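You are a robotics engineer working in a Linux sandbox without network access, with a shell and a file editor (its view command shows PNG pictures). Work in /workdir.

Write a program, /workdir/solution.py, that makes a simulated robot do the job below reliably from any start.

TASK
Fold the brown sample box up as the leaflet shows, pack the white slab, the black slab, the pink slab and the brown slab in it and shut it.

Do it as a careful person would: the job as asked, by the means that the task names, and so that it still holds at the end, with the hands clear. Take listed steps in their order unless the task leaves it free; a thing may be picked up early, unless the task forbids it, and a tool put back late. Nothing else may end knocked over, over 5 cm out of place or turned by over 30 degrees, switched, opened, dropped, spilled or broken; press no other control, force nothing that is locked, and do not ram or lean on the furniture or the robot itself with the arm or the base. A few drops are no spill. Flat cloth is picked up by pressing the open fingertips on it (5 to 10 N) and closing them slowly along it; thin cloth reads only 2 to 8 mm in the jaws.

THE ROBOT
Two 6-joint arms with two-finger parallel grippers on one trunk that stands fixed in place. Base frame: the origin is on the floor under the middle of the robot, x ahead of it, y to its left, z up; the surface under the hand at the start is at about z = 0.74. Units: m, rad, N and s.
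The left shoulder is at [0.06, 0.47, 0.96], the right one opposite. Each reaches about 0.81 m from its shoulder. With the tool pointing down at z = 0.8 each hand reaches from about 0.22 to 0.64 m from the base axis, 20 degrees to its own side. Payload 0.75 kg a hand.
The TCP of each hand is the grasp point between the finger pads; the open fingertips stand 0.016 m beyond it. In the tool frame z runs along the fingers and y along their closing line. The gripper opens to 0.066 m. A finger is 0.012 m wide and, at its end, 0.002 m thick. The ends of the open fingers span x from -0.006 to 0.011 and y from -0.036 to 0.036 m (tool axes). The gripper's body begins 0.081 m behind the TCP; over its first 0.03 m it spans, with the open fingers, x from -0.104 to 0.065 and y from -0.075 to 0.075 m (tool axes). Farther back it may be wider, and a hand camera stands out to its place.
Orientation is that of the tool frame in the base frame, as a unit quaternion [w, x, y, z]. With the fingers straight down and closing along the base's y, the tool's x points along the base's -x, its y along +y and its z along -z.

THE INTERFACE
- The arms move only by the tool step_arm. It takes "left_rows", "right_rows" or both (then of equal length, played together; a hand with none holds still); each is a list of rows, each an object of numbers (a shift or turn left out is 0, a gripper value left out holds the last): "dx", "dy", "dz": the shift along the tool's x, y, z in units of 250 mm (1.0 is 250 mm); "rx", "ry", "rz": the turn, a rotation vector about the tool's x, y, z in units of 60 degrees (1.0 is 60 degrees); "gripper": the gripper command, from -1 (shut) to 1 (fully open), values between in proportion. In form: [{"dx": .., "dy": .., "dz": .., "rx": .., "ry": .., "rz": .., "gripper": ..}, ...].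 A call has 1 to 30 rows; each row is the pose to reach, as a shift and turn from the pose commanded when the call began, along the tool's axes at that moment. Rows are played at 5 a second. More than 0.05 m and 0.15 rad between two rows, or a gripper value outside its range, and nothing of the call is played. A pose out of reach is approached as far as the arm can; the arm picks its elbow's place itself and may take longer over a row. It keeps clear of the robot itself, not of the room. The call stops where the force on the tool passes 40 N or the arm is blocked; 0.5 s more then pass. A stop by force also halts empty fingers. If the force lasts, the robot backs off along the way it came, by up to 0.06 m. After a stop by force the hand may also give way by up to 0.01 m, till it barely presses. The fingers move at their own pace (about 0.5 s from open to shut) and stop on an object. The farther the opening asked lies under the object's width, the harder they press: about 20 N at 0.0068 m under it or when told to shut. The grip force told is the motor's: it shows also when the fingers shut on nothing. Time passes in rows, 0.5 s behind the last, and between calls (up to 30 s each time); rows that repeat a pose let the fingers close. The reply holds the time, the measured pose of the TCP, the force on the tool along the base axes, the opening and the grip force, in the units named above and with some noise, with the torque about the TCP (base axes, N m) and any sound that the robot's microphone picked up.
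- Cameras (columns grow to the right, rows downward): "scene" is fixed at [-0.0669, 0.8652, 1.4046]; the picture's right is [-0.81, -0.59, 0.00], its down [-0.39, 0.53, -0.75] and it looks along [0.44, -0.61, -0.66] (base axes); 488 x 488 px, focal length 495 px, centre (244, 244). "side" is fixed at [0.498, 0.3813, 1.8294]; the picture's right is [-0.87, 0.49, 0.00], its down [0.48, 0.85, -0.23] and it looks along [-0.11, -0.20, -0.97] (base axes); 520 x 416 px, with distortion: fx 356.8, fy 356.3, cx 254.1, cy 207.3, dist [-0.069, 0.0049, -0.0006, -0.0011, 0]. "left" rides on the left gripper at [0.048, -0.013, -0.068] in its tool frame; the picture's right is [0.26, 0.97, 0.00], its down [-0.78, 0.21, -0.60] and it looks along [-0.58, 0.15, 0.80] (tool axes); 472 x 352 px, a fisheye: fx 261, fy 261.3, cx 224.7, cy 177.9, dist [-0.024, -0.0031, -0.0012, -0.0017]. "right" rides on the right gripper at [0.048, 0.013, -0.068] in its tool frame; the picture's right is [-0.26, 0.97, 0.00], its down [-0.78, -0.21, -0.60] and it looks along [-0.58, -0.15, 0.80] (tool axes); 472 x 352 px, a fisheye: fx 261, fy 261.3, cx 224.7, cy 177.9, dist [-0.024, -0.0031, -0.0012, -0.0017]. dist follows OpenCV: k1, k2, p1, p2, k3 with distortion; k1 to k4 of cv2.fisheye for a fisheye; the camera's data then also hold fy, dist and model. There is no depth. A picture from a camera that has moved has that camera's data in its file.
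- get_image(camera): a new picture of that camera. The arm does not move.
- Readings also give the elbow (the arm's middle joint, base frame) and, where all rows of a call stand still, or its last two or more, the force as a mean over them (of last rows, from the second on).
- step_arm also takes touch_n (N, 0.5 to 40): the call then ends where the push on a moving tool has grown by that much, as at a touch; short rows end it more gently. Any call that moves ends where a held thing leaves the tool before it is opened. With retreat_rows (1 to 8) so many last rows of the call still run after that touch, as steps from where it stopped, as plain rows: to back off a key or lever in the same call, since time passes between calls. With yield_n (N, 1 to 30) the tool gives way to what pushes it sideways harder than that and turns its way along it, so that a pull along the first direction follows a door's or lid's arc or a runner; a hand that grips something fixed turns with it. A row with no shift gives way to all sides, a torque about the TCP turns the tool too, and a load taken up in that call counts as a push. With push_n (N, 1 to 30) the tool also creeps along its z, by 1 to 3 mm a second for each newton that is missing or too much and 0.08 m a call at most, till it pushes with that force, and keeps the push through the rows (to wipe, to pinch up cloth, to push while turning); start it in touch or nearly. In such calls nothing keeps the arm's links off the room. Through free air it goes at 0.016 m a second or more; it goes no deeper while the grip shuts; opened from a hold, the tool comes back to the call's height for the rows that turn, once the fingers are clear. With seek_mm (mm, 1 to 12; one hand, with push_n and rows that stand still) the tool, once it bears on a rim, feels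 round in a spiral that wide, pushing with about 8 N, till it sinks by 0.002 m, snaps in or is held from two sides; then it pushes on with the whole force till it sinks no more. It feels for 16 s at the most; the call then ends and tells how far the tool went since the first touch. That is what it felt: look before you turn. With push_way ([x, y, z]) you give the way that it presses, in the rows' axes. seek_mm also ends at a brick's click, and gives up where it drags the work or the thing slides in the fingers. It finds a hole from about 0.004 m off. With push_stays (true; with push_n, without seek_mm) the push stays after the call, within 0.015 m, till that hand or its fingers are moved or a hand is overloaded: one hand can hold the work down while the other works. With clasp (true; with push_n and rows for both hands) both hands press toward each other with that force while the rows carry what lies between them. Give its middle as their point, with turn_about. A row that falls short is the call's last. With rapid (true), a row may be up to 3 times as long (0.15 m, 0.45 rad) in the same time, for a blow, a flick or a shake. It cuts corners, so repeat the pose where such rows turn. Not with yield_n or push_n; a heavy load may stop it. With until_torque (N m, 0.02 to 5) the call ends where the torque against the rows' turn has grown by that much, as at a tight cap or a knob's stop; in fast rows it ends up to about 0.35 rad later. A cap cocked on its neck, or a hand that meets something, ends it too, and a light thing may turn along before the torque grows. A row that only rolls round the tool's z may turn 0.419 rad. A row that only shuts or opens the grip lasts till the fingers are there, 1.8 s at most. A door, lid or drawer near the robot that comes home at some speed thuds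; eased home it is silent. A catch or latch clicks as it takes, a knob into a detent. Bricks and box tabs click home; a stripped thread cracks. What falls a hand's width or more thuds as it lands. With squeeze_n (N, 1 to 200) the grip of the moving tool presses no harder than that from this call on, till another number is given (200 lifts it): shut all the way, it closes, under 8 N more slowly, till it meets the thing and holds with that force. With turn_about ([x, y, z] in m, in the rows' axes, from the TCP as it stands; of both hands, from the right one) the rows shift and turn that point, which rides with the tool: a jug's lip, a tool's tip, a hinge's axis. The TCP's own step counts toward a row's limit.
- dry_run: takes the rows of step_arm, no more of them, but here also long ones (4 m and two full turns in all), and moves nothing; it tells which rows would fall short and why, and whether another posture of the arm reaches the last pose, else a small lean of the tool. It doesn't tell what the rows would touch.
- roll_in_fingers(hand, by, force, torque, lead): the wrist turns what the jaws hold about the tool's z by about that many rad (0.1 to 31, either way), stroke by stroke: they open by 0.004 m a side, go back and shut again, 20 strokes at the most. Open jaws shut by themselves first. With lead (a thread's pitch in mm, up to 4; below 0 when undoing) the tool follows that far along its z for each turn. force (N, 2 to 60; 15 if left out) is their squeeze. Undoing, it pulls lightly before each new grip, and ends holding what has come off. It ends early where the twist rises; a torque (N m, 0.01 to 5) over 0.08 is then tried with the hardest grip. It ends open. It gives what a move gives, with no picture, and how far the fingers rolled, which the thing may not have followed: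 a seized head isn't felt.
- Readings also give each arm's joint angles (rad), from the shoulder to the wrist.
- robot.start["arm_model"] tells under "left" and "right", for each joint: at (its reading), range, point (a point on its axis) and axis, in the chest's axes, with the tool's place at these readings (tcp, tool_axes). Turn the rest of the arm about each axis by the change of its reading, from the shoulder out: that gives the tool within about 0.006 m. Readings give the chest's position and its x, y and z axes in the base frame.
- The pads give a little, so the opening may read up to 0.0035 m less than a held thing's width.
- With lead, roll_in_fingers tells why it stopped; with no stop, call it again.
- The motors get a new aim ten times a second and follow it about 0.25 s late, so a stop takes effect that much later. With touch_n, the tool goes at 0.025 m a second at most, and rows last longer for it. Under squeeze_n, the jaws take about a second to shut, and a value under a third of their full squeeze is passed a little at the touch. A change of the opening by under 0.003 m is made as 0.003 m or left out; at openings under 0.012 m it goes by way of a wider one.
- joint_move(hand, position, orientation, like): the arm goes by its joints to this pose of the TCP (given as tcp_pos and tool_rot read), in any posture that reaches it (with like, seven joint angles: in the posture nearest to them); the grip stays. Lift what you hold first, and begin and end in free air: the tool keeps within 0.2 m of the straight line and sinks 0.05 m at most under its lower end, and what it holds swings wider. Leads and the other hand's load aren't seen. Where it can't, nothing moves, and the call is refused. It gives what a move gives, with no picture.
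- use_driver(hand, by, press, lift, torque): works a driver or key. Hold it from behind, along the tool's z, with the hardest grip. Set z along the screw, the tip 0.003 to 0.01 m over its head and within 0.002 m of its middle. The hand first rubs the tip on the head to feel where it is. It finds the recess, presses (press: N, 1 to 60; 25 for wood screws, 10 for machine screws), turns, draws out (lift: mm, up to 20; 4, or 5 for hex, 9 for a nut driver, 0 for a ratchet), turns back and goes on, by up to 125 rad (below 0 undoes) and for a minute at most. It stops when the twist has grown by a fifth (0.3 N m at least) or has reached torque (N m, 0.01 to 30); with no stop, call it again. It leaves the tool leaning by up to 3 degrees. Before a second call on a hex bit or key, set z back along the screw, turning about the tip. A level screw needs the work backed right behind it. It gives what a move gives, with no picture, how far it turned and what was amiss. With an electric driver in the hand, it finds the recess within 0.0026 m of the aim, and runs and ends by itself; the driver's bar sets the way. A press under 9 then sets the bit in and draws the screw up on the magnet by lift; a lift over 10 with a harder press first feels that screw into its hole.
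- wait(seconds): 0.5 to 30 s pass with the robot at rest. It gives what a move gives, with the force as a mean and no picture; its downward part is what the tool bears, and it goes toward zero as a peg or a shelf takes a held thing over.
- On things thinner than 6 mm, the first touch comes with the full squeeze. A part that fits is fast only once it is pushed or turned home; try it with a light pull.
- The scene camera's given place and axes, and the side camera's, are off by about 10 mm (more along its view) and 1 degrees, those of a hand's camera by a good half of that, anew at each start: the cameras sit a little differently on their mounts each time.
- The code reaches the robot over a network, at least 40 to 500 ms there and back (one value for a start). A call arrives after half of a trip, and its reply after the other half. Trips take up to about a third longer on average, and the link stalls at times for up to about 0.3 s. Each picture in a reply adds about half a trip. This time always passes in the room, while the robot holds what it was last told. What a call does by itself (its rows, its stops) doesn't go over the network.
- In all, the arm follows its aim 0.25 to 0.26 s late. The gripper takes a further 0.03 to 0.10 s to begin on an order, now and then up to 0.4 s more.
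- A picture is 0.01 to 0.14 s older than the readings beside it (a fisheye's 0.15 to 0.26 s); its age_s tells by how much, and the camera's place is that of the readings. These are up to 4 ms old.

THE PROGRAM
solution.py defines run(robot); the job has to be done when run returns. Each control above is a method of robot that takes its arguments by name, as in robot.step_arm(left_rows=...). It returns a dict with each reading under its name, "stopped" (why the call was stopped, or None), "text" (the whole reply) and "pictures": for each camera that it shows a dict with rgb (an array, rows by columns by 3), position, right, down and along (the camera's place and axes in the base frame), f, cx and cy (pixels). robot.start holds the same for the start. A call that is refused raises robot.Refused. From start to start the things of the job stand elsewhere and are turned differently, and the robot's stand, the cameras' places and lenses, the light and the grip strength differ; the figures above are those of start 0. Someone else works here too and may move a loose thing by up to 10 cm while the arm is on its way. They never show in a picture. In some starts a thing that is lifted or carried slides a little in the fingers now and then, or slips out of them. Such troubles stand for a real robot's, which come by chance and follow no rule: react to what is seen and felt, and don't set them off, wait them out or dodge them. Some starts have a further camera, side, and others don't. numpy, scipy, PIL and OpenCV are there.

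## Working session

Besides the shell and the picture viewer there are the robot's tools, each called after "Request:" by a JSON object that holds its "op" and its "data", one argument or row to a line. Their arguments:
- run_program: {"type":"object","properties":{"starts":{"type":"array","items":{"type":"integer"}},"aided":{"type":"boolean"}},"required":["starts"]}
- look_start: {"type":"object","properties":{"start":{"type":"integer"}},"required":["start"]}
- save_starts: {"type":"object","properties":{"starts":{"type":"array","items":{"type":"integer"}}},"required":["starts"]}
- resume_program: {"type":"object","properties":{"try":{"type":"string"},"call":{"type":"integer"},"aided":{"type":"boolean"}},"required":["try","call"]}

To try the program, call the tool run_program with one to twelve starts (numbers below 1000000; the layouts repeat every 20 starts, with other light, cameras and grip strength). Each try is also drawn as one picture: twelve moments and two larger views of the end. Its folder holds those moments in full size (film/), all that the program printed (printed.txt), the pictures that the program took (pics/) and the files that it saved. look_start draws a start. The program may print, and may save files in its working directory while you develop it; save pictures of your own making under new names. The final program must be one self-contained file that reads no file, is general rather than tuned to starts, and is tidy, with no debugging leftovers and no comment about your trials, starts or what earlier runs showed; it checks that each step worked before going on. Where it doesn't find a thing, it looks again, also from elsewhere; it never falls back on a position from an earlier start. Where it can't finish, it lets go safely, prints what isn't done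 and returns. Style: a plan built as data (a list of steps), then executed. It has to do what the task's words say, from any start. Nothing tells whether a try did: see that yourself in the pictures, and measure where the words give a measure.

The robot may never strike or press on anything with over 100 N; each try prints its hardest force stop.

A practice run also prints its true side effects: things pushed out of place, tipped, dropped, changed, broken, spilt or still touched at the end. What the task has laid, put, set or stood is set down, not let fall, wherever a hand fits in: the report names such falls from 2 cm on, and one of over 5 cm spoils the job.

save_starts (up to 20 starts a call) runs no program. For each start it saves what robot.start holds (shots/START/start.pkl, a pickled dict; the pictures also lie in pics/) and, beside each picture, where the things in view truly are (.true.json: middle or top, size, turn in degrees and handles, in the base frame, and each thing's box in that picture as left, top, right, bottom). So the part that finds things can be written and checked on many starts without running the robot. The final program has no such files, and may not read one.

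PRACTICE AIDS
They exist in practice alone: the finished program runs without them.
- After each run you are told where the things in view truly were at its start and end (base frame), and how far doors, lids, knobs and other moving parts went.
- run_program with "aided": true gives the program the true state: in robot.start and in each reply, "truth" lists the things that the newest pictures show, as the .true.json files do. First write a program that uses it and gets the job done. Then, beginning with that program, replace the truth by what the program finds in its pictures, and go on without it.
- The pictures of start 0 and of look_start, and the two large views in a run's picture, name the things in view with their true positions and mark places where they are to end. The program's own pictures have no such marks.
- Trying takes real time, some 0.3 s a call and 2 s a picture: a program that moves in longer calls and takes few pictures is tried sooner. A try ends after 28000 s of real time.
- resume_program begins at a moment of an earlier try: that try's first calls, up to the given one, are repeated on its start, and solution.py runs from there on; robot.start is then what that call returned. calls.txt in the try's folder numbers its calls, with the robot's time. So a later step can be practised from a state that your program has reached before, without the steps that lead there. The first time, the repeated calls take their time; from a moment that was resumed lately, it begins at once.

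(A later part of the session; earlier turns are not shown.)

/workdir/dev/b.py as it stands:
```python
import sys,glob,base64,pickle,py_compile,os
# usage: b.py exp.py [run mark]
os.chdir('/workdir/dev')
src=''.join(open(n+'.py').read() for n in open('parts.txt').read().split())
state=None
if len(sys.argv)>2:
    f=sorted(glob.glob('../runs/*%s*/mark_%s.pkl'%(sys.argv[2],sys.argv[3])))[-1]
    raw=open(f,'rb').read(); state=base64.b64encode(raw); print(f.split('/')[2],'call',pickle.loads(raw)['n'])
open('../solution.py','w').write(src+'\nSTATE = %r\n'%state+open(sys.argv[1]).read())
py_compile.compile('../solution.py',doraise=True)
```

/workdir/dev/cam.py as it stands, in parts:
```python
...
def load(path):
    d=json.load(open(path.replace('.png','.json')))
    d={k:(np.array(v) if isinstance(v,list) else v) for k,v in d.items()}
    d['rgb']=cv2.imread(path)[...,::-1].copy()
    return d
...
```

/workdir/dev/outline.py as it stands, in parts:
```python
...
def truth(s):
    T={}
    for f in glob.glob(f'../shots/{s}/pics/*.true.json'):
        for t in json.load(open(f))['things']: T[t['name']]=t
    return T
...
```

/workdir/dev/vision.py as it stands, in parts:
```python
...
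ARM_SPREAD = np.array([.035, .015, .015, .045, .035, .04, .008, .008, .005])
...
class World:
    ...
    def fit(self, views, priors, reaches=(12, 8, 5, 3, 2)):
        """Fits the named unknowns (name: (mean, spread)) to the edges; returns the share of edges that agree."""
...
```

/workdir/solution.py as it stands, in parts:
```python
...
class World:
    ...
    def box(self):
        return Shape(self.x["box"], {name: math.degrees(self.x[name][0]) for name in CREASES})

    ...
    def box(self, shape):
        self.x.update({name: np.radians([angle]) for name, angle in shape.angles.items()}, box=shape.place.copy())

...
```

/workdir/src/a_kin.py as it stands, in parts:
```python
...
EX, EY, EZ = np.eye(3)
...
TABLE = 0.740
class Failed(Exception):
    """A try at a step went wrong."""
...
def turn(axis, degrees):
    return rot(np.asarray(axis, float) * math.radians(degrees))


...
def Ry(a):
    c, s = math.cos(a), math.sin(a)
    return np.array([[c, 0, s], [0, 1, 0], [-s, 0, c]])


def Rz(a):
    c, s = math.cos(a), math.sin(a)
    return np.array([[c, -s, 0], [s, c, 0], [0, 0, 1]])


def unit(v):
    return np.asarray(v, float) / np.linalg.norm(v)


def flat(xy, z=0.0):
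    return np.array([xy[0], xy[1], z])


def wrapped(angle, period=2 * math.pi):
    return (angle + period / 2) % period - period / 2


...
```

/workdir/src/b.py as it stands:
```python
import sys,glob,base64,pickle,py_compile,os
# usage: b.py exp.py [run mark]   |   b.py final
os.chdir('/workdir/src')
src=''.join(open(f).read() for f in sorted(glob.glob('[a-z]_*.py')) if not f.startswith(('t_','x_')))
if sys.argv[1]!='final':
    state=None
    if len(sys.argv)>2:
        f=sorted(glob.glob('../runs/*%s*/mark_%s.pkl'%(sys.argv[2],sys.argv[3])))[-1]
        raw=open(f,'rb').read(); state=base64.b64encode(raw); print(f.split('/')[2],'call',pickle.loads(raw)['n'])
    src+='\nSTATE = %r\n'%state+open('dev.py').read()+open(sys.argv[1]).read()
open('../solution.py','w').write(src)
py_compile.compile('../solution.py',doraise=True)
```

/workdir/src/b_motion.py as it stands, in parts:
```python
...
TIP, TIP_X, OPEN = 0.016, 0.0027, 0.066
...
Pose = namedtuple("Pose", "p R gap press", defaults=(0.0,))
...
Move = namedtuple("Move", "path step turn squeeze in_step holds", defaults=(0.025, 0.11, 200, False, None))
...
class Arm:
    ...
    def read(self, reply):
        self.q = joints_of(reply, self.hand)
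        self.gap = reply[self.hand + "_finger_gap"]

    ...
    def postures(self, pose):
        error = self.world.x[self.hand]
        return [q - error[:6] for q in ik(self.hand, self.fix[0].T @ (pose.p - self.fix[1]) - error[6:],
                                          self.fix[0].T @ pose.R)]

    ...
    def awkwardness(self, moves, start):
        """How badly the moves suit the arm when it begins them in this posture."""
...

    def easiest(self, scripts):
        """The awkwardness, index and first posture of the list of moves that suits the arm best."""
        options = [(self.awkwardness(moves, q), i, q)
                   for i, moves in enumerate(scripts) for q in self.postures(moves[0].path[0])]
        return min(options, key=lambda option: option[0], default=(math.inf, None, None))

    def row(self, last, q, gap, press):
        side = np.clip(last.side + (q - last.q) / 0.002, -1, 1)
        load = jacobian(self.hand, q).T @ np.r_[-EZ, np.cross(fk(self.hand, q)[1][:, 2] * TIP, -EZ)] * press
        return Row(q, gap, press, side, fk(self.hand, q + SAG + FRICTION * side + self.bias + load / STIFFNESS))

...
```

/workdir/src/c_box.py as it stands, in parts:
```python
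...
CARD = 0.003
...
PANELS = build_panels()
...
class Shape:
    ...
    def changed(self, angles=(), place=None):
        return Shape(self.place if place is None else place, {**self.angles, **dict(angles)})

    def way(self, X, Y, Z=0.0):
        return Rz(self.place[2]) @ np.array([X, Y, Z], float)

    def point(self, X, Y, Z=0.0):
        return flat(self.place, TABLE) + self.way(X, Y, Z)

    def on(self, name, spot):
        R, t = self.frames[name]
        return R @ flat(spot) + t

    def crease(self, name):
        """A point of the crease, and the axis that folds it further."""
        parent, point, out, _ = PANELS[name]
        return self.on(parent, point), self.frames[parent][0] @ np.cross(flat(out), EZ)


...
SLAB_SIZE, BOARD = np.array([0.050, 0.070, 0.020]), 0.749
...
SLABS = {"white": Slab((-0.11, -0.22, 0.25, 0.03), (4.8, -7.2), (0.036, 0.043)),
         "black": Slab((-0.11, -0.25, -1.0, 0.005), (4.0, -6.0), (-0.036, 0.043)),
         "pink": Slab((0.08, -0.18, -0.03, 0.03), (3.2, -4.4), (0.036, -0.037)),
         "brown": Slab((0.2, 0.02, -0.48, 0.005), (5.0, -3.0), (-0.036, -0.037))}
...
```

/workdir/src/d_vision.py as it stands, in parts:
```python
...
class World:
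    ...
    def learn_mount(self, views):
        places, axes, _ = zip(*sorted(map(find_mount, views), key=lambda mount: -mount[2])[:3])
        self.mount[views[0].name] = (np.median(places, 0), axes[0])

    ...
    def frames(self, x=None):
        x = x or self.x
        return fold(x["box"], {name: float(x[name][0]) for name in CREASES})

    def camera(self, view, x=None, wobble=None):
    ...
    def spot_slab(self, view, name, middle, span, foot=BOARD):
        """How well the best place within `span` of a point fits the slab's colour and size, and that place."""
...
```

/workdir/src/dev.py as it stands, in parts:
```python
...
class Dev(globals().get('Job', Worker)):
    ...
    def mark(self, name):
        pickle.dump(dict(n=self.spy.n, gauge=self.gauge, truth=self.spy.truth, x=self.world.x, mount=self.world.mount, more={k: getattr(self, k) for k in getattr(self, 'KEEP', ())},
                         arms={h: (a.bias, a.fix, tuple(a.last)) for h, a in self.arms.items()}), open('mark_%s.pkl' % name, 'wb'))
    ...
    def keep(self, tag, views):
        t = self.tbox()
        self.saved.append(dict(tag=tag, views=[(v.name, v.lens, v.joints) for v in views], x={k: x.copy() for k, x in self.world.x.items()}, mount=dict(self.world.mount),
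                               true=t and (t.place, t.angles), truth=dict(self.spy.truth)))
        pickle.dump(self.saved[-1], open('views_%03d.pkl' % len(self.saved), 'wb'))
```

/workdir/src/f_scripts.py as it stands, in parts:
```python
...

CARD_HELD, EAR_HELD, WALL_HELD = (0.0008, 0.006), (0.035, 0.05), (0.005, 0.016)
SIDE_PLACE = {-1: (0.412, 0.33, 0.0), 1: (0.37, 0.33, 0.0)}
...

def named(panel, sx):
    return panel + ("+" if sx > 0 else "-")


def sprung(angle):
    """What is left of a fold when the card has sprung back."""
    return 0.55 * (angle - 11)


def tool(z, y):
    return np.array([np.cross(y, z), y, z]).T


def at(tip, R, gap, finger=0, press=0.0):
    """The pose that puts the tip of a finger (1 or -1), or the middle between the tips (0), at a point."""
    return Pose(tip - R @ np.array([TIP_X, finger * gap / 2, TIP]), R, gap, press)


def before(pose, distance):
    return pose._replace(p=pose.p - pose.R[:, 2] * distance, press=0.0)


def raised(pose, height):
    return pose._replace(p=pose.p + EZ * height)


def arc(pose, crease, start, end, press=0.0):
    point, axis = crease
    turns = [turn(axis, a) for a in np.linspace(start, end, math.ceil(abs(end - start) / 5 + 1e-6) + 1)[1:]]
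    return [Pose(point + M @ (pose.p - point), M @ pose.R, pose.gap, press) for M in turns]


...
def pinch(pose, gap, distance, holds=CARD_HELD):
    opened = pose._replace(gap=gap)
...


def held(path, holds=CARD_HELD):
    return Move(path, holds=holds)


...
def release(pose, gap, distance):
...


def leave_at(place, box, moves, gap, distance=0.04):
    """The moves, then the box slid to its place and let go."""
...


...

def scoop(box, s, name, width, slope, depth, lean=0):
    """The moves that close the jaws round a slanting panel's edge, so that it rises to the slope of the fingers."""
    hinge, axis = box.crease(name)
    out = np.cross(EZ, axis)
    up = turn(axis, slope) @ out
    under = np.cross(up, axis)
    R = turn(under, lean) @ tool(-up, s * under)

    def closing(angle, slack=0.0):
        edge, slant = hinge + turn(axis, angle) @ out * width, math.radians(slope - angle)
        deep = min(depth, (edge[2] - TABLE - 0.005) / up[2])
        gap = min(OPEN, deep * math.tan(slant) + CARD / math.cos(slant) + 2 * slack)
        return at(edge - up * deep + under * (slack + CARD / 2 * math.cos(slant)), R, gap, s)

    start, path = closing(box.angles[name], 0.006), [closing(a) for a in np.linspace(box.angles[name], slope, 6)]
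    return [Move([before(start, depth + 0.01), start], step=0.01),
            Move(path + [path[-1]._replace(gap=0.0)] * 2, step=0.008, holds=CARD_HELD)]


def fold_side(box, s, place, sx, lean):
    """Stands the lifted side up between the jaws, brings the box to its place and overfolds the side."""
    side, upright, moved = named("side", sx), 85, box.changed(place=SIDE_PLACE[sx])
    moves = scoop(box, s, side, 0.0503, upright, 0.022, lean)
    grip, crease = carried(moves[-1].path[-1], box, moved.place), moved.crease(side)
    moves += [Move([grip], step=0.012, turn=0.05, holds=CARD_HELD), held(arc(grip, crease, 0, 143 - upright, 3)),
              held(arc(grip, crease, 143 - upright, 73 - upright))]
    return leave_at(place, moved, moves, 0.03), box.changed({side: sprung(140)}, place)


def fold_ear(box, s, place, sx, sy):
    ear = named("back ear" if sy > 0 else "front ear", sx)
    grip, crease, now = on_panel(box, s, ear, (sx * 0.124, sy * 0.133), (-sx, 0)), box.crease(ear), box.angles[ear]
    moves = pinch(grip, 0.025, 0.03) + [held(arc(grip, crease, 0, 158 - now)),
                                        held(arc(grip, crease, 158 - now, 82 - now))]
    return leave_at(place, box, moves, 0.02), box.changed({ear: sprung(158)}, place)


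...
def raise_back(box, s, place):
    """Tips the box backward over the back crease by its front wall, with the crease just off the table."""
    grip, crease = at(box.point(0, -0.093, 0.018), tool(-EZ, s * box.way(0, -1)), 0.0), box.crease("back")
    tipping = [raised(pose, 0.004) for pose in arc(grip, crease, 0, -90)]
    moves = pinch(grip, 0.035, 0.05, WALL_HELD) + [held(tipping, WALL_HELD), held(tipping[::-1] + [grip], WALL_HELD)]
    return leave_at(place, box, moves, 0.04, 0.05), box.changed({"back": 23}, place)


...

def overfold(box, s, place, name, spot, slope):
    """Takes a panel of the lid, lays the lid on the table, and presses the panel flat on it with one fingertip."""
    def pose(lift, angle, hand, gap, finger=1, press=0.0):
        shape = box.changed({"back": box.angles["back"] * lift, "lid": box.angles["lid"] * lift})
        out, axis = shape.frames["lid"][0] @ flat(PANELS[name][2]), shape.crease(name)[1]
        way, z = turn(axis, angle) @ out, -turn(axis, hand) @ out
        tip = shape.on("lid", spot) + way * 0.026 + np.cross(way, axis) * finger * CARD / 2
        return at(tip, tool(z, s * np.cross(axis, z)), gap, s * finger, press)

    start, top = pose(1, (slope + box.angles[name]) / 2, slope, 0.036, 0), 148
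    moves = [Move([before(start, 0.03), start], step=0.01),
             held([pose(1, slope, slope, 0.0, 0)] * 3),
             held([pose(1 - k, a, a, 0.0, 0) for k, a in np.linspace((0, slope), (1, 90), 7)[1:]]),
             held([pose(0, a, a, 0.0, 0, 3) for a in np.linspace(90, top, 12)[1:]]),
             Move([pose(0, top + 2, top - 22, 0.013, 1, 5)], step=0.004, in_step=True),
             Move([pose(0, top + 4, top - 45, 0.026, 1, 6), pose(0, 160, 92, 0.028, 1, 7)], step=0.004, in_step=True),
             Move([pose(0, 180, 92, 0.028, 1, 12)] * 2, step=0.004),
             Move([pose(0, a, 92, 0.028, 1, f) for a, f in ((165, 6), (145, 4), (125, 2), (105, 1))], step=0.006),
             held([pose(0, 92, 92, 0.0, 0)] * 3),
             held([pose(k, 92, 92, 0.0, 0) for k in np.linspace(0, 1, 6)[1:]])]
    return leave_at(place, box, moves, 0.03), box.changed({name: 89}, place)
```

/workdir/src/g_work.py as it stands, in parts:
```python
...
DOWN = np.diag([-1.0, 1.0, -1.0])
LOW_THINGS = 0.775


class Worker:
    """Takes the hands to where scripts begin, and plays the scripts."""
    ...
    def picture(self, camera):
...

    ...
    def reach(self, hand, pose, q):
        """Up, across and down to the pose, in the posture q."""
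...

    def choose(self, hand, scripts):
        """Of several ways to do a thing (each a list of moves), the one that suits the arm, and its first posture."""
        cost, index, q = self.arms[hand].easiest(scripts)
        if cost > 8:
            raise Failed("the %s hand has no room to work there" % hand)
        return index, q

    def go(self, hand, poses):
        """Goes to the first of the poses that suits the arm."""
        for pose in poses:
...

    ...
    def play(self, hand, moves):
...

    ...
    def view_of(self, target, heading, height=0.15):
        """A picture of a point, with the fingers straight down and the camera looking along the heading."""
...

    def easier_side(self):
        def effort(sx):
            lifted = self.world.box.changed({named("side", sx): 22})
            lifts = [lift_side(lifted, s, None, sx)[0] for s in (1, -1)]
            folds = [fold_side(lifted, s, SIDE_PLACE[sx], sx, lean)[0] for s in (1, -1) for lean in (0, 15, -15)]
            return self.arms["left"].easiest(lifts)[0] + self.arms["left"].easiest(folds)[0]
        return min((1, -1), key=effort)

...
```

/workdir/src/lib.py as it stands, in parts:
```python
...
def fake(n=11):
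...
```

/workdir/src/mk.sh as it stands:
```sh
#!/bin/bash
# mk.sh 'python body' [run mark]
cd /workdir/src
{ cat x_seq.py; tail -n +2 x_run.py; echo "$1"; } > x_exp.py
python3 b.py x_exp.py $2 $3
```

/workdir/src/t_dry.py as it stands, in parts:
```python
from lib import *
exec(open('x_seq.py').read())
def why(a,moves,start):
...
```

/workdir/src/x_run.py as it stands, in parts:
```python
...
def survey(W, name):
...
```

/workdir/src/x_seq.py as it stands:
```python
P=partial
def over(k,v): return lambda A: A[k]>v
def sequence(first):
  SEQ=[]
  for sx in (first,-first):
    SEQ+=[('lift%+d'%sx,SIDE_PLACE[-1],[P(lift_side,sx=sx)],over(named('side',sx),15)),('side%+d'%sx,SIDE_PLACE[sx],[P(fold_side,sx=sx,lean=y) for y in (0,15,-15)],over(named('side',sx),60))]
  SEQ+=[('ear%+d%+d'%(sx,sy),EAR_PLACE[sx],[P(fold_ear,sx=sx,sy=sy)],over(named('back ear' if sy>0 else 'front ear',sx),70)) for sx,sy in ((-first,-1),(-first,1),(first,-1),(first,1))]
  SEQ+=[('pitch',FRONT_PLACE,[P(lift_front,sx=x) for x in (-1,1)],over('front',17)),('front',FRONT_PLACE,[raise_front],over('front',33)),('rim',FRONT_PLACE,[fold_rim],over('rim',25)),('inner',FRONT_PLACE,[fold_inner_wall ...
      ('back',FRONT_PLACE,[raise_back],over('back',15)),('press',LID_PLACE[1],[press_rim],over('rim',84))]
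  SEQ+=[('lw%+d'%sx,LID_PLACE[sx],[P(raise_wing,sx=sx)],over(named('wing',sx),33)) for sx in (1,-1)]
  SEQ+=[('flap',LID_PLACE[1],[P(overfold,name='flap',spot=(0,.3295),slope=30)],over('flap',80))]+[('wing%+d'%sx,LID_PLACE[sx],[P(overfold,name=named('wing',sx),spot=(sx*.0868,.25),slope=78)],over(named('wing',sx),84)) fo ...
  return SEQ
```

```bash
cd /workdir/src; python3 - <<'E'
s=open('f_scripts.py').read()
# scoop for any panel
a=s.index('def scoop('); b=s.index('def fold_side(')
s=s[:a]+'''def scoop(box, s, name, width, slope, depth, lean=0, slack=0.006):
    """The moves that close the jaws round a slanting panel's edge, so that it rises to the slope of the fingers."""
    hinge, axis = box.crease(name)
    out = box.frames[PANELS[name][0]][0] @ flat(PANELS[name][2])
    up = turn(axis, slope) @ out
    under = np.cross(up, axis)
    R = turn(under, lean) @ tool(-up, s * under)

    def closing(angle, slack=0.0):
        edge, slant = hinge + turn(axis, angle) @ out * width, math.radians(slope - angle)
        deep = min(depth, (edge[2] - TABLE - 0.005) / up[2])
        gap = min(OPEN, deep * abs(math.tan(slant)) + CARD / math.cos(slant) + 2 * slack)
        return at(edge - up * deep + under * (slack + CARD / 2 * math.cos(slant)), R, gap, s)

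    now = min(box.angles[name], slope)
    start, path = closing(now, slack), [closing(angle) for angle in np.linspace(now, slope, 6)]
    return [Move([before(start, depth + 0.015), start], step=0.01),
            Move(path + [path[-1]._replace(gap=0.0)] * 2, step=0.008, holds=CARD_HELD)]


'''+s[b:]
s=s.replace('''    moves = pinch(grip, 0.025, 0.03) + [held(arc(grip, crease, 0, 158 - now)),
                                        held(arc(grip, crease, 158 - now, 82 - now))]
    return leave_at(place, box, moves, 0.02), box.changed({ear: sprung(158)}, place)''','''    moves = pinch(grip, 0.025, 0.03) + [held(arc(grip, crease, 0, 163 - now)),
                                        held(arc(grip, crease, 163 - now, 90 - now))]
    return leave_at(place, box, moves, 0.02), box.changed({ear: sprung(163)}, place)''').replace("(sx * 0.124, sy * 0.133)","(sx * 0.125, sy * 0.138)")
s=s.replace('''    moves = pinch(grip, 0.035, 0.05, WALL_HELD) + [held(tipping, WALL_HELD), held(tipping[::-1] + [grip], WALL_HELD)]''',
'''    stages = [tipping[:9], tipping[8:11], tipping[10:13], tipping[12:], tipping[::-1] + [grip]]
    moves = pinch(grip, 0.035, 0.05, WALL_HELD) + [held(stage + stage[-1:], WALL_HELD) for stage in stages]''')
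s=s.replace("def overfold(box, s, place, name, spot, slope):","def overfold(box, s, place, name, slope):").replace('''tip = shape.on("lid", spot) + way''','''tip = shape.crease(name)[0] + way''')
s=s.replace('''    start, top = pose(1, (slope + box.angles[name]) / 2, slope, 0.036, 0), 148
    moves = [Move([before(start, 0.03), start], step=0.01),
             held([pose(1, slope, slope, 0.0, 0)] * 3),
             held([pose(1 - k''','''    top = 148
    moves = scoop(box, -s, name, 0.0432, slope, 0.017, slack=0.011) + [
             held([pose(1 - k''')
s+='''

def shut_lid(box, s, place):
    """The rear finger pushes the lid over; the front finger tucks the flap in; then the lid is pressed home."""
    def pose(back, lid, lean=0, gap=OPEN, press=0.0, behind=0.0):
        shape, side = box.changed({"back": back, "lid": lid}), box.way(1, 0)
        slant = turn(side, max(90, back + lid))
        tip = shape.crease("flap")[0] + slant @ box.way(0, -0.024, -CARD / 2 - behind)
        return at(tip, turn(side, lean) @ tool(-EZ, s * box.way(0, 1)), gap, s, press)

    back, lid = box.angles["back"], box.angles["lid"]
    start = pose(back, lid, behind=0.012)
    return [Move([before(start, 0.07), start], step=0.015),
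            Move([pose(angle, lid) for angle in np.linspace(back, 88, 10)], step=0.015),
            Move([pose(88, angle) for angle in np.linspace(lid, 68, 10)], step=0.015),
            Move([pose(88, 71, 38), pose(88, 72, 38, 0.036)], step=0.004, in_step=True),
            Move([pose(88, 77, 38, 0.035), pose(88, 80, 34, 0.033)], step=0.003),
            Move([pose(88, 82, 20, 0.04), pose(88, 85, 0, 0.05)], step=0.004, in_step=True),
            Move([pose(88, 92, 0, 0.05, 6)], step=0.004),
            Move([pose(88, 92, 0, 0.05, 14)] * 2),
            Move([before(pose(88, 92, 0, 0.05), 0.04)])], box.changed({"back": 88, "lid": 92})


def across_slab(place, s, lean, roll):
    """The shut jaws across a slab's short side, leaning about its short and its long axis."""
    short, long, _ = Rz(place[2]).T
    R = turn(short, lean) @ turn(long, roll) @ tool(-EZ, s * short)
    return at(flat(place, place[3] + 0.0105 + abs(roll) / 3000) + R[:, 2] * 0.005, R, 0.0)


def move_slab(place, goal, clear, s, lean=0, roll=0):
    """Takes a slab from its place, carries it with its foot at the height `clear`, and sets it down at the goal."""
    grip, down = across_slab(place, s, lean, roll), across_slab(goal, s, lean, roll)
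    return pinch(grip, OPEN, 0.065, SLAB_HELD) + [
        Move([raised(grip, clear - place[3])], step=0.012, holds=SLAB_HELD),
        Move([raised(down, clear - goal[3])], step=0.02, holds=SLAB_HELD),
        Move([raised(down, 0.008), down._replace(press=2), down._replace(press=2)], step=0.008, holds=SLAB_HELD),
        release(down, 0.06, 0.065)]
'''
s=s.replace("CARD_HELD, EAR_HELD, WALL_HELD = (0.0008, 0.006), (0.035, 0.05), (0.005, 0.016)","CARD_HELD, EAR_HELD, WALL_HELD, SLAB_HELD = (0.0008, 0.006), (0.035, 0.05), (0.005, 0.016), (0.044, 0.054)")
s=s.replace("\n\n\ndef named(","\nRELAY = (0.287, 0.075)\n\n\ndef named(")
open('f_scripts.py','w').write(s)
s=open('x_seq.py').read()
s=s.replace("spot=(0,.3295),","").replace("spot=(sx*.0868,.25),","")
open('x_seq.py','w').write(s)
s=open('g_work.py').read()
s=s.replace('''    def easier_side(self):''','''    def find_slabs(self):
        """Finds the slabs on their board, and on them the errors of the right arm and its camera."""
        world, views = self.world, []
        for x, y, heading in ((0.31, -0.10, 0.9), (0.33, -0.10, 0.0), (0.36, -0.23, -0.2)):
            self.go("right", [Pose(np.array([x, y, 1.0]), Rz(heading) @ DOWN, OPEN)])
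            views.append(self.picture("right"))
        world.learn_mount(views)
        for name in SLABS:
            score, world.x[name] = max((world.spot_slab(view, name, (0.47, -0.15), 0.25) for view in views),
                                       key=lambda found: found[0])
        middle = np.median([world.x[name] for name in SLABS], 0)
        for heading, lean in ((0.9, -0.25), (-0.6, -0.1), (0.2, -0.45)):
            R = Rz(heading) @ Ry(lean) @ DOWN
            p = flat(middle, BOARD) - 0.17 * R @ unit([-0.25, 0, 1])
            self.go("right", [Pose(p + k * (np.array([0.35, -0.25, 0.95]) - p), R, OPEN) for k in (0, 0.2, 0.4, 0.6)])
            views.append(self.picture("right"))
        world.learn_mount(views)
        self.views = views
        return world.fit(views[1:], {"right": (0, ARM_SPREAD), **{name: (world.x[name].copy(), (0.05, 0.05, 0.3, 0.0005))
                                                              for name in SLABS}}, (24, 16, 12, 8, 5, 3, 2))

    def see_slab(self, hand, name):
        """Looks for the slab round the place where it was; returns how far it lies from there."""
        world, view, old = self.world, self.picture(hand), self.world.x[name]
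        self.views = [view]
        score, place = world.spot_slab(view, name, old, 0.12, old[3])
        if score < 0.25:
            raise Failed("the %s slab is not to be seen" % name)
        world.x[name] = np.r_[place[:2], old[2] + wrapped(place[2] - old[2], math.pi), old[3]]
        agreement = world.fit([view], {name: (world.x[name].copy(), (0.02, 0.02, 0.2, 0.005))})
        print('   see', name, 'score %.2f q%.2f' % (score, agreement), (world.x[name] - old) * [1000, 1000, 57, 1000])
        return math.dist(old[:2], world.x[name][:2])

    def carry_slab(self, hand, name, goal, clear, leans):
        scripts = [partial(move_slab, goal=goal + (0, 0, half, 0), clear=clear, s=s, lean=lean, roll=roll)
                   for lean, roll in leans for s in (1, -1) for half in (0, math.pi)]
        index, q = self.choose(hand, [script(self.world.x[name]) for script in scripts])
        print('   way', scripts[index].keywords)
        self.reach(hand, scripts[index](self.world.x[name])[0].path[0], q)
        self.see_slab(hand, name)
        self.play(hand, scripts[index](self.world.x[name]))
        self.world.x[name] = goal

    def easier_side(self):''')
open('g_work.py','w').write(s)
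E
cat > t_pick.py <<'E'
from lib import *
import json,glob
from t_dry import why
W=fake(); a=W.arms['right']
for n in range(20):
    T={t['name'].split()[0]:t for f in glob.glob(f'../shots/{n}/pics/*.true.json') for t in json.load(open(f))['things'] if 'slab' in t['name']}
    out=[]
    for k,t in T.items():
        p=np.array([*t['centre'][:2],np.radians(t['yaw']),BOARD]); best=None
        for lean,roll in [(15,0),(25,0),(32,0),(15,7),(15,-7),(25,7),(25,-7),(32,7),(32,-7),(15,12),(15,-12),(32,12),(32,-12)]:
          for flip in (0,np.pi):
            # camera on top: tool x has an upward part
            s=1 if across_slab(p+[0,0,flip,0],1,lean,roll).R[2,0]>0 else -1
            for g in (0,np.pi):
                m=move_slab(p+[0,0,flip,0],np.array([*RELAY,g,TABLE]),.78,s,lean,roll)
                if not a.postures(m[1].path[0]) or not a.postures(m[4].path[-1]): continue
                c,_,q=a.easiest([m])
                if best is None or c<best[0]: best=(c,lean,roll,why(a,m,q) if q is not None else '')
          if best and best[0]<1.5: break
        out.append('%s %s'%(k[:3],best and ('%.1f %d,%d'%best[:3]+(' '+best[3] if best[0]>1.5 else ''))))
    print(n,' | '.join(out),flush=True)
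E
time python3 t_pick.py
```

```text
0 whi 1.0 15,0 | bla 0.3 15,0 | pin 0.7 15,0 | bro 0.3 15,0
1 whi 0.4 15,0 | bla 0.3 15,0 | pin 0.3 15,0 | bro 0.3 15,0
2 whi 1.4 15,-7 | bla 0.3 15,0 | pin 15.4 15,-12 c15.4 cr0@0 as0@5 lee4 q4 40 q3 -9..18 | bro 0.4 15,0
3 whi 1.4 15,0 | bla 0.9 15,0 | pin 1.5 25,7 | bro 1.4 32,0
4 whi 0.3 15,0 | bla 0.3 15,0 | pin 0.3 15,0 | bro 0.3 15,0
5 whi 0.3 15,0 | bla 1.0 15,-7 | pin 0.3 15,0 | bro 0.5 15,0
6 whi 0.4 15,0 | bla 0.3 15,0 | pin 0.3 15,0 | bro 0.3 15,0
7 whi 0.7 15,0 | bla 0.9 15,-7 | pin 0.3 15,0 | bro 0.3 15,0
8 whi 15.6 15,-12 c15.6 cr0@0 as0@3 lee3 q4 40 q3 -9..20 | bla inf 25,7 cinf cr0@0 as0@4 lee-54 q4 34 q3 -22..28 | pin 0.6 15,0 | bro inf 15,0 cinf cr0@0 as0@4 lee-35 q4 48 q3 -14..8
9 whi 1.1 25,7 | bla 1.4 32,12 | pin 1.4 15,7 | bro 1.2 32,7
10 whi 1.2 15,12 | bla 1.8 15,12 c1.8 cr0@0 as0@3 lee3 q4 35 q3 -170..-159 | pin 0.3 15,0 | bro 0.3 15,0
11 whi 0.3 15,0 | bla 0.3 15,0 | pin 0.3 15,0 | bro 1.1 15,0
12 whi 0.9 15,0 | bla 0.3 15,0 | pin 1.2 15,-7 | bro 0.3 15,0
13 whi 0.3 15,0 | bla 0.3 15,0 | pin 0.3 15,0 | bro 0.3 15,0
14 whi 0.3 15,0 | bla 0.3 15,0 | pin 1.1 15,-7 | bro 0.3 15,0
15 whi 0.3 15,0 | bla 0.3 15,0 | pin 0.3 15,0 | bro 1.1 15,0
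16 whi 0.3 15,0 | bla 0.3 15,0 | pin 0.3 15,0 | bro 0.3 15,0
17 whi 1.3 15,-7 | bla inf 15,0 cinf cr0@0 as0@3 lee-35 q4 48 q3 -13..8 | pin 0.3 15,0 | bro 1.3 15,-7
18 whi 1.0 15,7 | bla 1.4 15,0 | pin 1.4 25,7 | bro 0.8 25,0
19 whi 0.3 15,0 | bla 0.3 15,0 | pin 0.3 15,0 | bro 0.3 15,0
real	0m4.297s
user	0m4.190s
sys	0m0.100s
```

```bash
cd /workdir/src; python3 - <<'E'
s=open('t_pick.py').read()
s=s.replace("for flip in (0,np.pi):","for flip,s in product((0,np.pi),(1,-1)):").replace("            s=1 if across_slab(p+[0,0,flip,0],1,lean,roll).R[2,0]>0 else -1\n","").replace("[(15,0),(25,0),(32,0),(15,7),(15,-7),(25,7),(25,-7),(32,7),(32,-7),(15,12),(15,-12),(32,12),(32,-12)]","[(10,0),(20,0),(30,0),(10,7),(10,-7),(20,7),(20,-7),(30,7),(30,-7),(10,12),(10,-12),(20,12),(20,-12),(32,12),(32,-12)]").replace("best[0]<1.5","best[0]<1.2")
s=s.replace("out.append('%s %s'","if best is None or best[0]>1.2 or best[2]: out.append('%s %s'")
open('t_pick.py','w').write(s)
E
time python3 t_pick.py | grep -v '^[0-9]* $'
```

```text
2 whi 1.1 10,7 | pin 1.0 10,12
3 pin 1.0 30,7 | bro 1.1 30,-7
8 bla 1.1 32,12
17 bla 0.8 20,7
real	0m5.264s
user	0m5.417s
sys	0m0.053s
```

```bash
cd /workdir/src; python3 - <<'E'
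s=open('b_motion.py').read()
a=s.index('    def easiest('); b=s.index('    def row(')
s=s[:a]+'''    def easiest(self, scripts, easy=0.0):
        """The awkwardness, index and first posture of the first easy list of moves, or else of the easiest."""
        best = (math.inf, None, None)
        for index, moves in enumerate(scripts):
            for q in self.postures(moves[0].path[0]):
                best = min(best, (self.awkwardness(moves, q), index, q), key=lambda option: option[0])
            if best[0] < easy:
                break
        return best

'''+s[b:]
open('b_motion.py','w').write(s)
s=open('g_work.py').read()
s=s.replace("def choose(self, hand, scripts):","def choose(self, hand, scripts, easy=0.0):").replace("self.arms[hand].easiest(scripts)\n","self.arms[hand].easiest(scripts, easy)\n")
s=s.replace("index, q = self.choose(hand, [script(self.world.x[name]) for script in scripts])","index, q = self.choose(hand, (script(self.world.x[name]) for script in scripts), 1.2)")
s=s.replace("LOW_THINGS = 0.775\n","""LOW_THINGS = 0.775
PARKED = Pose(np.array([0.33, -0.28, 1.0]), DOWN, OPEN)
LEANS = [(lean * a, roll * b) for roll in (0, 7, 12) for lean in (10, 20, 31) for a in (1, -1) for b in (1, -1)[:1 + roll]]
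""")
open('g_work.py','w').write(s)
s=open('x_run.py').read()
s+='''def slabtruth(W):
    return ' '.join('%s %d,%d,%d y%d t%d' % (k[:3], *np.round(np.array(t['centre']) * 1000), t['yaw'], t['tilt']) for k in SLABS for t in [W.spy.truth[k + ' slab']])
def packing(W, names=SLABS):
    W.at_start = partial(standoff, W)
    if 'white' not in W.world.x:
        print('slabs q%.2f' % W.find_slabs(), W.world.x['right'] * 1000); W.keep('slabs', W.views)
        print([np.round((W.world.x[k][:2] - W.spy.truth[k + ' slab']['centre'][:2]) * 1000) for k in SLABS]); W.mark('slabs')
    for name in names:
        W.verbose = name in VERBOSE
        W.view_of(W.world.box.point(0, 0, 0), -1.2)
        W.carry_slab('right', name, np.array([*RELAY, 0, TABLE]), .781, LEANS); W.keep('pick', W.views); W.go('right', [PARKED])
        box = W.world.box
        W.carry_slab('left', name, np.r_[box.point(*SLABS[name].bed)[:2], box.place[2], TABLE + CARD], .805, [(0, 0), (8, 0), (-8, 0)]); W.keep('pack', W.views)
        W.mark(name)
    survey(W, 'packed'); print(slabtruth(W)); W.mark('packed')
'''
open('x_run.py','w').write(s)
E
./mk.sh 'HEADINGS=(-135,-45,45,135); VERBOSE=("white",)
def run(robot):
    W=Dev(robot); packing(W); W.verbose=True
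    W.fold([shut_lid],None); W.verbose=False; W.body.call("wait",seconds=3); survey(W,"shut")' 036 wing+1
```

```text
036_start11 call 543
```

Request:
{"op": "resume_program", "data": {
  "try": "036_start11",
  "call": 543,
  "aided": true
}}

```text
start 11: the program ran to its end; ended at 1378 s after 150 calls; force stops 1, the hardest at 40 N; side effects: none; picture: runs/038_start11/film.png
truly, at the start (base frame, m): brown sample box middle [0.375, 0.269, 0.741], turned 1.0 degrees; white slab middle [0.456, -0.212, 0.759], turned 10.0 degrees; brown sample box inside top [0.375, 0.271, 0.743], turned 1.0 degrees; black slab middle [0.545, -0.199, 0.759], turned 5.0 degrees; pink slab middle [0.441, -0.108, 0.759], turned 7.0 degrees; brown slab middle [0.53, -0.095, 0.759], turned 12.0 degrees; sample job board middle [0.493, -0.154, 0.744], turned 8.0 degrees; brown sample box inner wall middle [0.379, 0.09, 0.741], turned to 0.0 degrees (shut 90.0, open 0.0); brown sample box front wall middle [0.378, 0.147, 0.741], turned to -0.0 degrees (shut 90.0, open 0.0); brown sample box left side middle [0.257, 0.266, 0.741], turned to 0.0 degrees (shut 90.0, open 0.0); brown sample box wall top middle [0.378, 0.118, 0.741], turned to -0.0 degrees (shut 90.0, open 0.0); brown sample box left front ear middle [0.261, 0.144, 0.741], turned to -0.0 degrees (shut 90.0, open 0.0); brown sample box right side middle [0.492, 0.272, 0.741], turned to 0.0 degrees (shut 90.0, open 0.0); brown sample box right front ear middle [0.495, 0.15, 0.741], turned to -0.0 degrees (shut 90.0, open 0.0); brown sample box back wall middle [0.371, 0.391, 0.741], turned to -0.0 degrees (shut 90.0, open 0.0); brown sample box left back ear middle [0.255, 0.388, 0.741],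 turned to 0.0 degrees (shut 90.0, open 0.0)
truly, at the end (base frame, m): brown sample box middle [0.494, 0.335, 0.741], turned -66.0 degrees; white slab middle [0.546, 0.323, 0.753], turned -64.0 degrees; brown sample box inside top [0.496, 0.336, 0.743], turned -66.0 degrees; black slab middle [0.509, 0.395, 0.753], turned -59.0 degrees; pink slab middle [0.471, 0.286, 0.753], turned -60.0 degrees; brown slab middle [0.435, 0.352, 0.753], turned -60.0 degrees; brown sample box right side middle [0.531, 0.251, 0.767], turned to 89.4 degrees (shut 90.0, open 0.0); brown sample box wall top middle [0.409, 0.298, 0.793], turned to 89.0 degrees (shut 90.0, open 0.0); brown sample box right lid wing middle [0.609, 0.292, 0.868], turned to 92.3 degrees (shut 90.0, open 0.0); brown sample box front wall middle [0.406, 0.296, 0.767], turned to 89.4 degrees (shut 90.0, open 0.0); brown sample box inner wall middle [0.412, 0.299, 0.768], turned to 90.2 degrees (shut 90.0, open 0.0); brown sample box lid flap middle [0.554, 0.362, 0.951], turned to 95.8 degrees (shut 90.0, open 0.0); brown sample box right back ear middle [0.607, 0.316, 0.767], turned to 86.7 degrees (shut 90.0, open 0.0); brown sample box lid middle [0.592, 0.379, 0.87], turned to 54.0 degrees (shut 90.0, open 0.0); box leaflet middle [0.74, 0.236, 0.873], turned -92.0 degrees; brown sample box left side middle [0.457, 0.419, 0.767], turned to 89.4 degrees (shut 90.0, open 0.0)
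truly, parts that move: brown sample box inner wall turns from 90 (shut) to 0 (open) degrees: 0 at the start, 0 to 105.7 on the way, 90.2 at the end; brown sample box front wall turns from 90 (shut) to 0 (open) degrees: -0 at the start, -0 to 90.5 on the way, 89.4 at the end; brown sample box left side turns from 90 (shut) to 0 (open) degrees: 0 at the start, 0 to 89.4 on the way, 89.4 at the end; brown sample box wall top turns from 90 (shut) to 0 (open) degrees: -0 at the start, -0 to 89 on the way, 89 at the end; brown sample box left front ear turns from 90 (shut) to 0 (open) degrees: -0 at the start, -0 to 89.6 on the way, 89.6 at the end; brown sample box right side turns from 90 (shut) to 0 (open) degrees: 0 at the start, 0 to 89.4 on the way, 89.4 at the end; brown sample box right front ear turns from 90 (shut) to 0 (open) degrees: -0 at the start, -0 to 89.6 on the way, 89.6 at the end; brown sample box back wall turns from 90 (shut) to 0 (open) degrees: -0 at the start, -0.2 to 81.1 on the way, 77.3 at the end
 see white score 0.87 q1.00 [-4.7 -0.9 -0.   1.9]
  . e[-2  0  0] F[1 0 4] g66.0 | box 390,223 y0 S-=89 S+=89 FE-=90 FE+=90 BE-=83 BE+=83 F=89 R=89 I=90 B=27 L=11 FL=86 W-=91 W+=92 
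  . e[-2  0 -2] F[6 2 8] g49.6 | box 390,223 y0 
  . e[-3  0 -5] F[ -2  -2 -10] g49.6 | box 390,223 y0 
  . e[ 0 -3 -4] F[-10 -21   0] g49.6 | box 390,223 y0 
  . e[-2 -1  3] F[ -9 -20  14] g49.6 | box 390,223 y0 
  . e[ 1 -2 -6] F[ 8 21 -4] g60.4 | box 390,223 y0 
   way {'goal': array([0.4, 0.3, 0. , 0.7]), 'clear': 0.805, 's': 1, 'lean': 0, 'roll': 0}
   see white score 0.88 q1.00 [-2.1 -4.4 -0.4 -0. ]
  . e[0 0 0] F[ 2 -1  4] g65.8 | box 390,223 y0 
  . e[-1  0 -1] F[ 2 -1  9] g49.4 | box 390,223 y0 
  . e[-1  1 -8] F[ 0  1 -9] g49.4 | box 390,223 y0 
  . e[-1  0 -2] F[-12   6  -1] g49.4 | box 390,223 y0 
  . e[-1  1 -1] F[ 2 -3  7] g49.4 | box 390,223 y0 
  . e[ 1  0 -1] F[-1  0 -8] g60.4 | box 390,223 y0 
   way {'goal': array([0.3, 0.1, 0. , 0.7]), 'clear': 0.781, 's': 1, 'lean': 10, 'roll': 0}
   see black score 0.41 q1.00 [-12.3  -1.9  -0.2   1.1]
   way {'goal': array([0.4, 0.3, 0. , 0.7]), 'clear': 0.805, 's': 1, 'lean': 0, 'roll': 0}
   see black score 0.39 q1.00 [-2.7 -5.4 -1.  -3.9]
   way {'goal': array([0.3, 0.1, 0. , 0.7]), 'clear': 0.781, 's': 1, 'lean': 10, 'roll': 0}
   see pink score 0.83 q1.00 [-3.5 -1.6 -0.1  2.5]
   way {'goal': array([0.4, 0.2, 0. , 0.7]), 'clear': 0.805, 's': 1, 'lean': 0, 'roll': 0}
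   see pink score 0.80 q1.00 [-2.4 -2.4 -0.5 -0.8]
   way {'goal': array([0.3, 0.1, 0. , 0.7]), 'clear': 0.781, 's': 1, 'lean': 10, 'roll': -7}
   see brown score 0.43 q1.00 [-7.2 -4.   0.2  0.7]
   way {'goal': array([0.4, 0.2, 0. , 0.7]), 'clear': 0.805, 's': 1, 'lean': 0, 'roll': 0}
   see brown score 0.52 q1.00 [ 0.2 -3.1 -0.8 -1.3]
packed q0.90 d[-0.2  0.9 -0.2] | box 390,223 y0 
whi 423,269,753 y0 t0 bla 351,270,753 y1 t0 pin 424,190,753 y1 t0 bro 354,191,753 y1 t0
  . e[-1  0  0] F[ 2 -1  7] g66.0 | box 390,223 y0 
  . e[-1  0  0] F[-11   8  -4] g66.0 | box 390,223 y0 BE-=89 BE+=89 B=77 L=25 
  . e[0 0 0] F[-10  12   2] g66.0 | box 390,223 y0 L=65 
  . e[-1  0 -7] F[ 14 -21   0] g36.2 | box 390,223 y0 L=76 FL=105 
  . e[-1  1 -7] F[ 14 -21  -5] g31.4 | box 390,223 y0 L=84 
  . e[ 0  1 -5] F[ 12 -12  -4] g50.2 | box 390,223 y0 FL=95 
  . e[-2  3 -6] F[ 2  0 10] g50.2 | box 390,223 y0 L=92 
  . e[-2  3 -6] F[ 6 -6 22] g50.2 | box 390,223 y0 
  . e[ 0  0 -4] F[ 0  0 -8] g50.2 | box 390,223 y0 L=81 
shut q0.81 d[-1.1  0.3 -0.4] | box 494,335 y-66 L=54
```

```bash
cd /workdir; head -8 runs/038_start11/printed.txt | cut -c1-200; tail -32 runs/038_start11/calls.txt | tr '\n' ';'; ls runs/038_start11/film; python3 -c "
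import pickle; print(pickle.load(open('runs/038_start11/mark_packed.pkl','rb'))['n'])"
```

```text
slabs q0.99 [  9.3 -12.1  -4.5 -24.4 -13.7   7.8  -2.   -0.3  -5. ]
[array([8., 2.]), array([15.,  3.]), array([7., 4.]), array([10.,  6.])]
   way {'goal': array([0.3, 0.1, 0. , 0.7]), 'clear': 0.781, 's': 1, 'lean': 10, 'roll': 0}
   see white score 0.87 q1.00 [-4.7 -0.9 -0.   1.9]
  . e[-2  0  0] F[1 0 4] g66.0 | box 390,223 y0 S-=89 S+=89 FE-=90 FE+=90 BE-=83 BE+=83 F=89 R=89 I=90 B=27 L=11 FL=86 W-=91 W+=92 
  . e[-2  0 -2] F[6 2 8] g49.6 | box 390,223 y0 
  . e[-3  0 -5] F[ -2  -2 -10] g49.6 | box 390,223 y0 
  . e[ 0 -3 -4] F[-10 -21   0] g49.6 | box 390,223 y0 
662 1311.8 s get_image;663 1314.7 s joint_move;664 1316.3 s step_arm;665 1316.8 s get_image;666 1319.2 s joint_move;667 1320.8 s step_arm;668 1321.3 s get_image;669 1325.3 s joint_move;670 1326.9 s step_arm;671 1327.4 s get_image;672 1329.9 s step_arm;673 1334.7 s step_arm;674 1339.6 s step_arm;675 1343.2 s step_arm;676 1345.6 s step_arm;677 1348.2 s step_arm;678 1350.2 s step_arm;679 1351.8 s step_arm;680 1353.6 s step_arm;681 1357.6 s wait;682 1360.9 s joint_move;683 1362.7 s step_arm;684 1363.2 s get_image;685 1365.9 s joint_move;686 1367.5 s step_arm;687 1368.0 s get_image;688 1370.8 s joint_move;689 1372.5 s step_arm;690 1373.0 s get_image;691 1375.4 s joint_move;692 1377.0 s step_arm;693 1377.5 s get_image;00_664s.png
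01_700s.png
02_781s.png
03_824s.png
04_869s.png
05_916s.png
06_1018s.png
07_1073s.png
08_1131s.png
09_1191s.png
10_1321s.png
11_1378s.png
668
```

View /workdir/runs/038_start11/film.png

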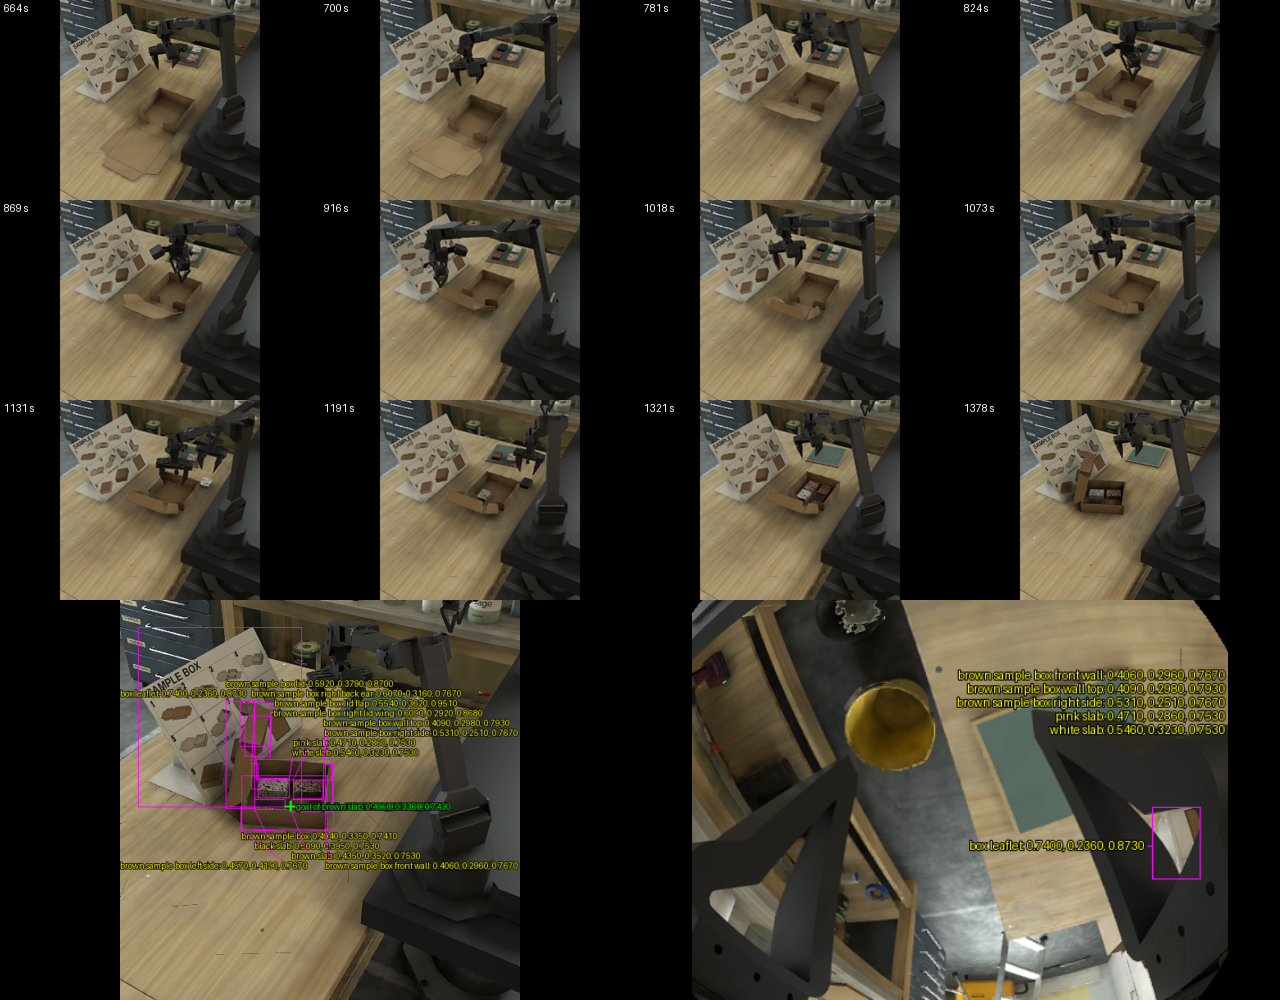

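```bash
cd /workdir/src
python3 - <<'E'
s=open('f_scripts.py').read()
a=s.index('def shut_lid('); b=s.index('def across_slab(')
s=s[:a]+'''def raise_flap(box, s, place):
    """Folds the flap no farther than square: its spring is what will keep the lid shut."""
    slope, crease = 30, box.crease("flap")
    moves = scoop(box, s, "flap", 0.0432, slope, 0.02, slack=0.012)
    grip = moves[-1].path[-1]
    moves += [held(arc(grip, crease, 0, 102 - slope)), held(arc(grip, crease, 102 - slope, 58 - slope))]
    return leave_at(place, box, moves, 0.03), box.changed({"flap": 52}, place)


def shut_lid(box, s, place):
    """The rear finger pushes the lid over, the front finger tucks the flap in, and the lid is pressed home."""
    side, (back, lid, flap) = box.way(1, 0), (box.angles[name] for name in ("back", "lid", "flap"))

    def pushing(back, lid, lean=0, gap=OPEN, press=0.0, behind=0.0):
        corner = box.changed({"back": back, "lid": lid}).crease("flap")[0]
        tip = corner + turn(side, max(90, back + lid)) @ box.way(0, -0.024, -CARD / 2 - behind)
        return at(tip, turn(side, lean) @ tool(-EZ, s * box.way(0, 1)), gap, s, press)

    def tucking(lid, flap, down):
        span = turn(side, 88 + lid) @ (box.way(0, 0.024, CARD / 2) + turn(side, flap) @ box.way(0, down, -CARD / 2))
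        return pushing(88, lid, math.degrees(math.atan2(-span[2], span @ box.way(0, -1))), np.linalg.norm(span))

    start, home = pushing(back, lid, behind=0.012), pushing(88, 92, 0, 0.05)
    return [Move([before(start, 0.07), start], step=0.015),
            Move([pushing(angle, lid) for angle in np.linspace(back, 88, 10)], step=0.015),
            Move([pushing(88, angle) for angle in np.linspace(lid, 40, 6)], step=0.015),
            Move([tucking(50, flap - 25, 0.033), tucking(60, flap - 15, 0.033)], step=0.008),
            Move([tucking(60, flap, 0.033), tucking(61, 75, 0.033)], step=0.003, turn=0.04, in_step=True),
            Move([tucking(64, 92, 0.032), tucking(70, 102, 0.029)], step=0.003, turn=0.04, in_step=True),
            Move([tucking(77, 102, 0.025), tucking(82, 99, 0.021)], step=0.003, in_step=True),
            Move([pushing(88, 84, 20, 0.04), pushing(88, 86, 0, 0.05)], step=0.004, in_step=True),
            Move([home._replace(press=6), home._replace(press=10), home._replace(press=10)], step=0.004),
            Move([home, raised(home, 0.02)], step=0.005),
            Move([raised(home, 0.23)._replace(gap=OPEN)])], box.changed({"back": 86, "lid": 94, "flap": 86})


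'''+s[b:]
open('f_scripts.py','w').write(s)
s=open('x_seq.py').read()
s=s.replace("[P(overfold,name='flap',slope=30)],over('flap',80))]","[raise_flap],over('flap',40))]")
open('x_seq.py','w').write(s)
E
./mk.sh 'HEADINGS=(-135,-45,45,135); VERBOSE=("flap","wing-1")
def closing(W):
    W.at_start=lambda c:None; W.verbose=True
    W.fold([shut_lid],None); W.verbose=False
    for k in range(3):
        W.body.call("wait",seconds=10); v=[W.picture("scene"),W.picture("left")]; W.keep("shut",v); A=W.tangles(); print({k:A[k] for k in ("back","lid","flap")},W.spy.truth["brown sample box lid"]["centre"])
def run(robot):
    W=Dev(robot)
    if folding(W,"flap"): packing(W); closing(W)' 036 lw-1
```

```text
036_start11 call 440
```

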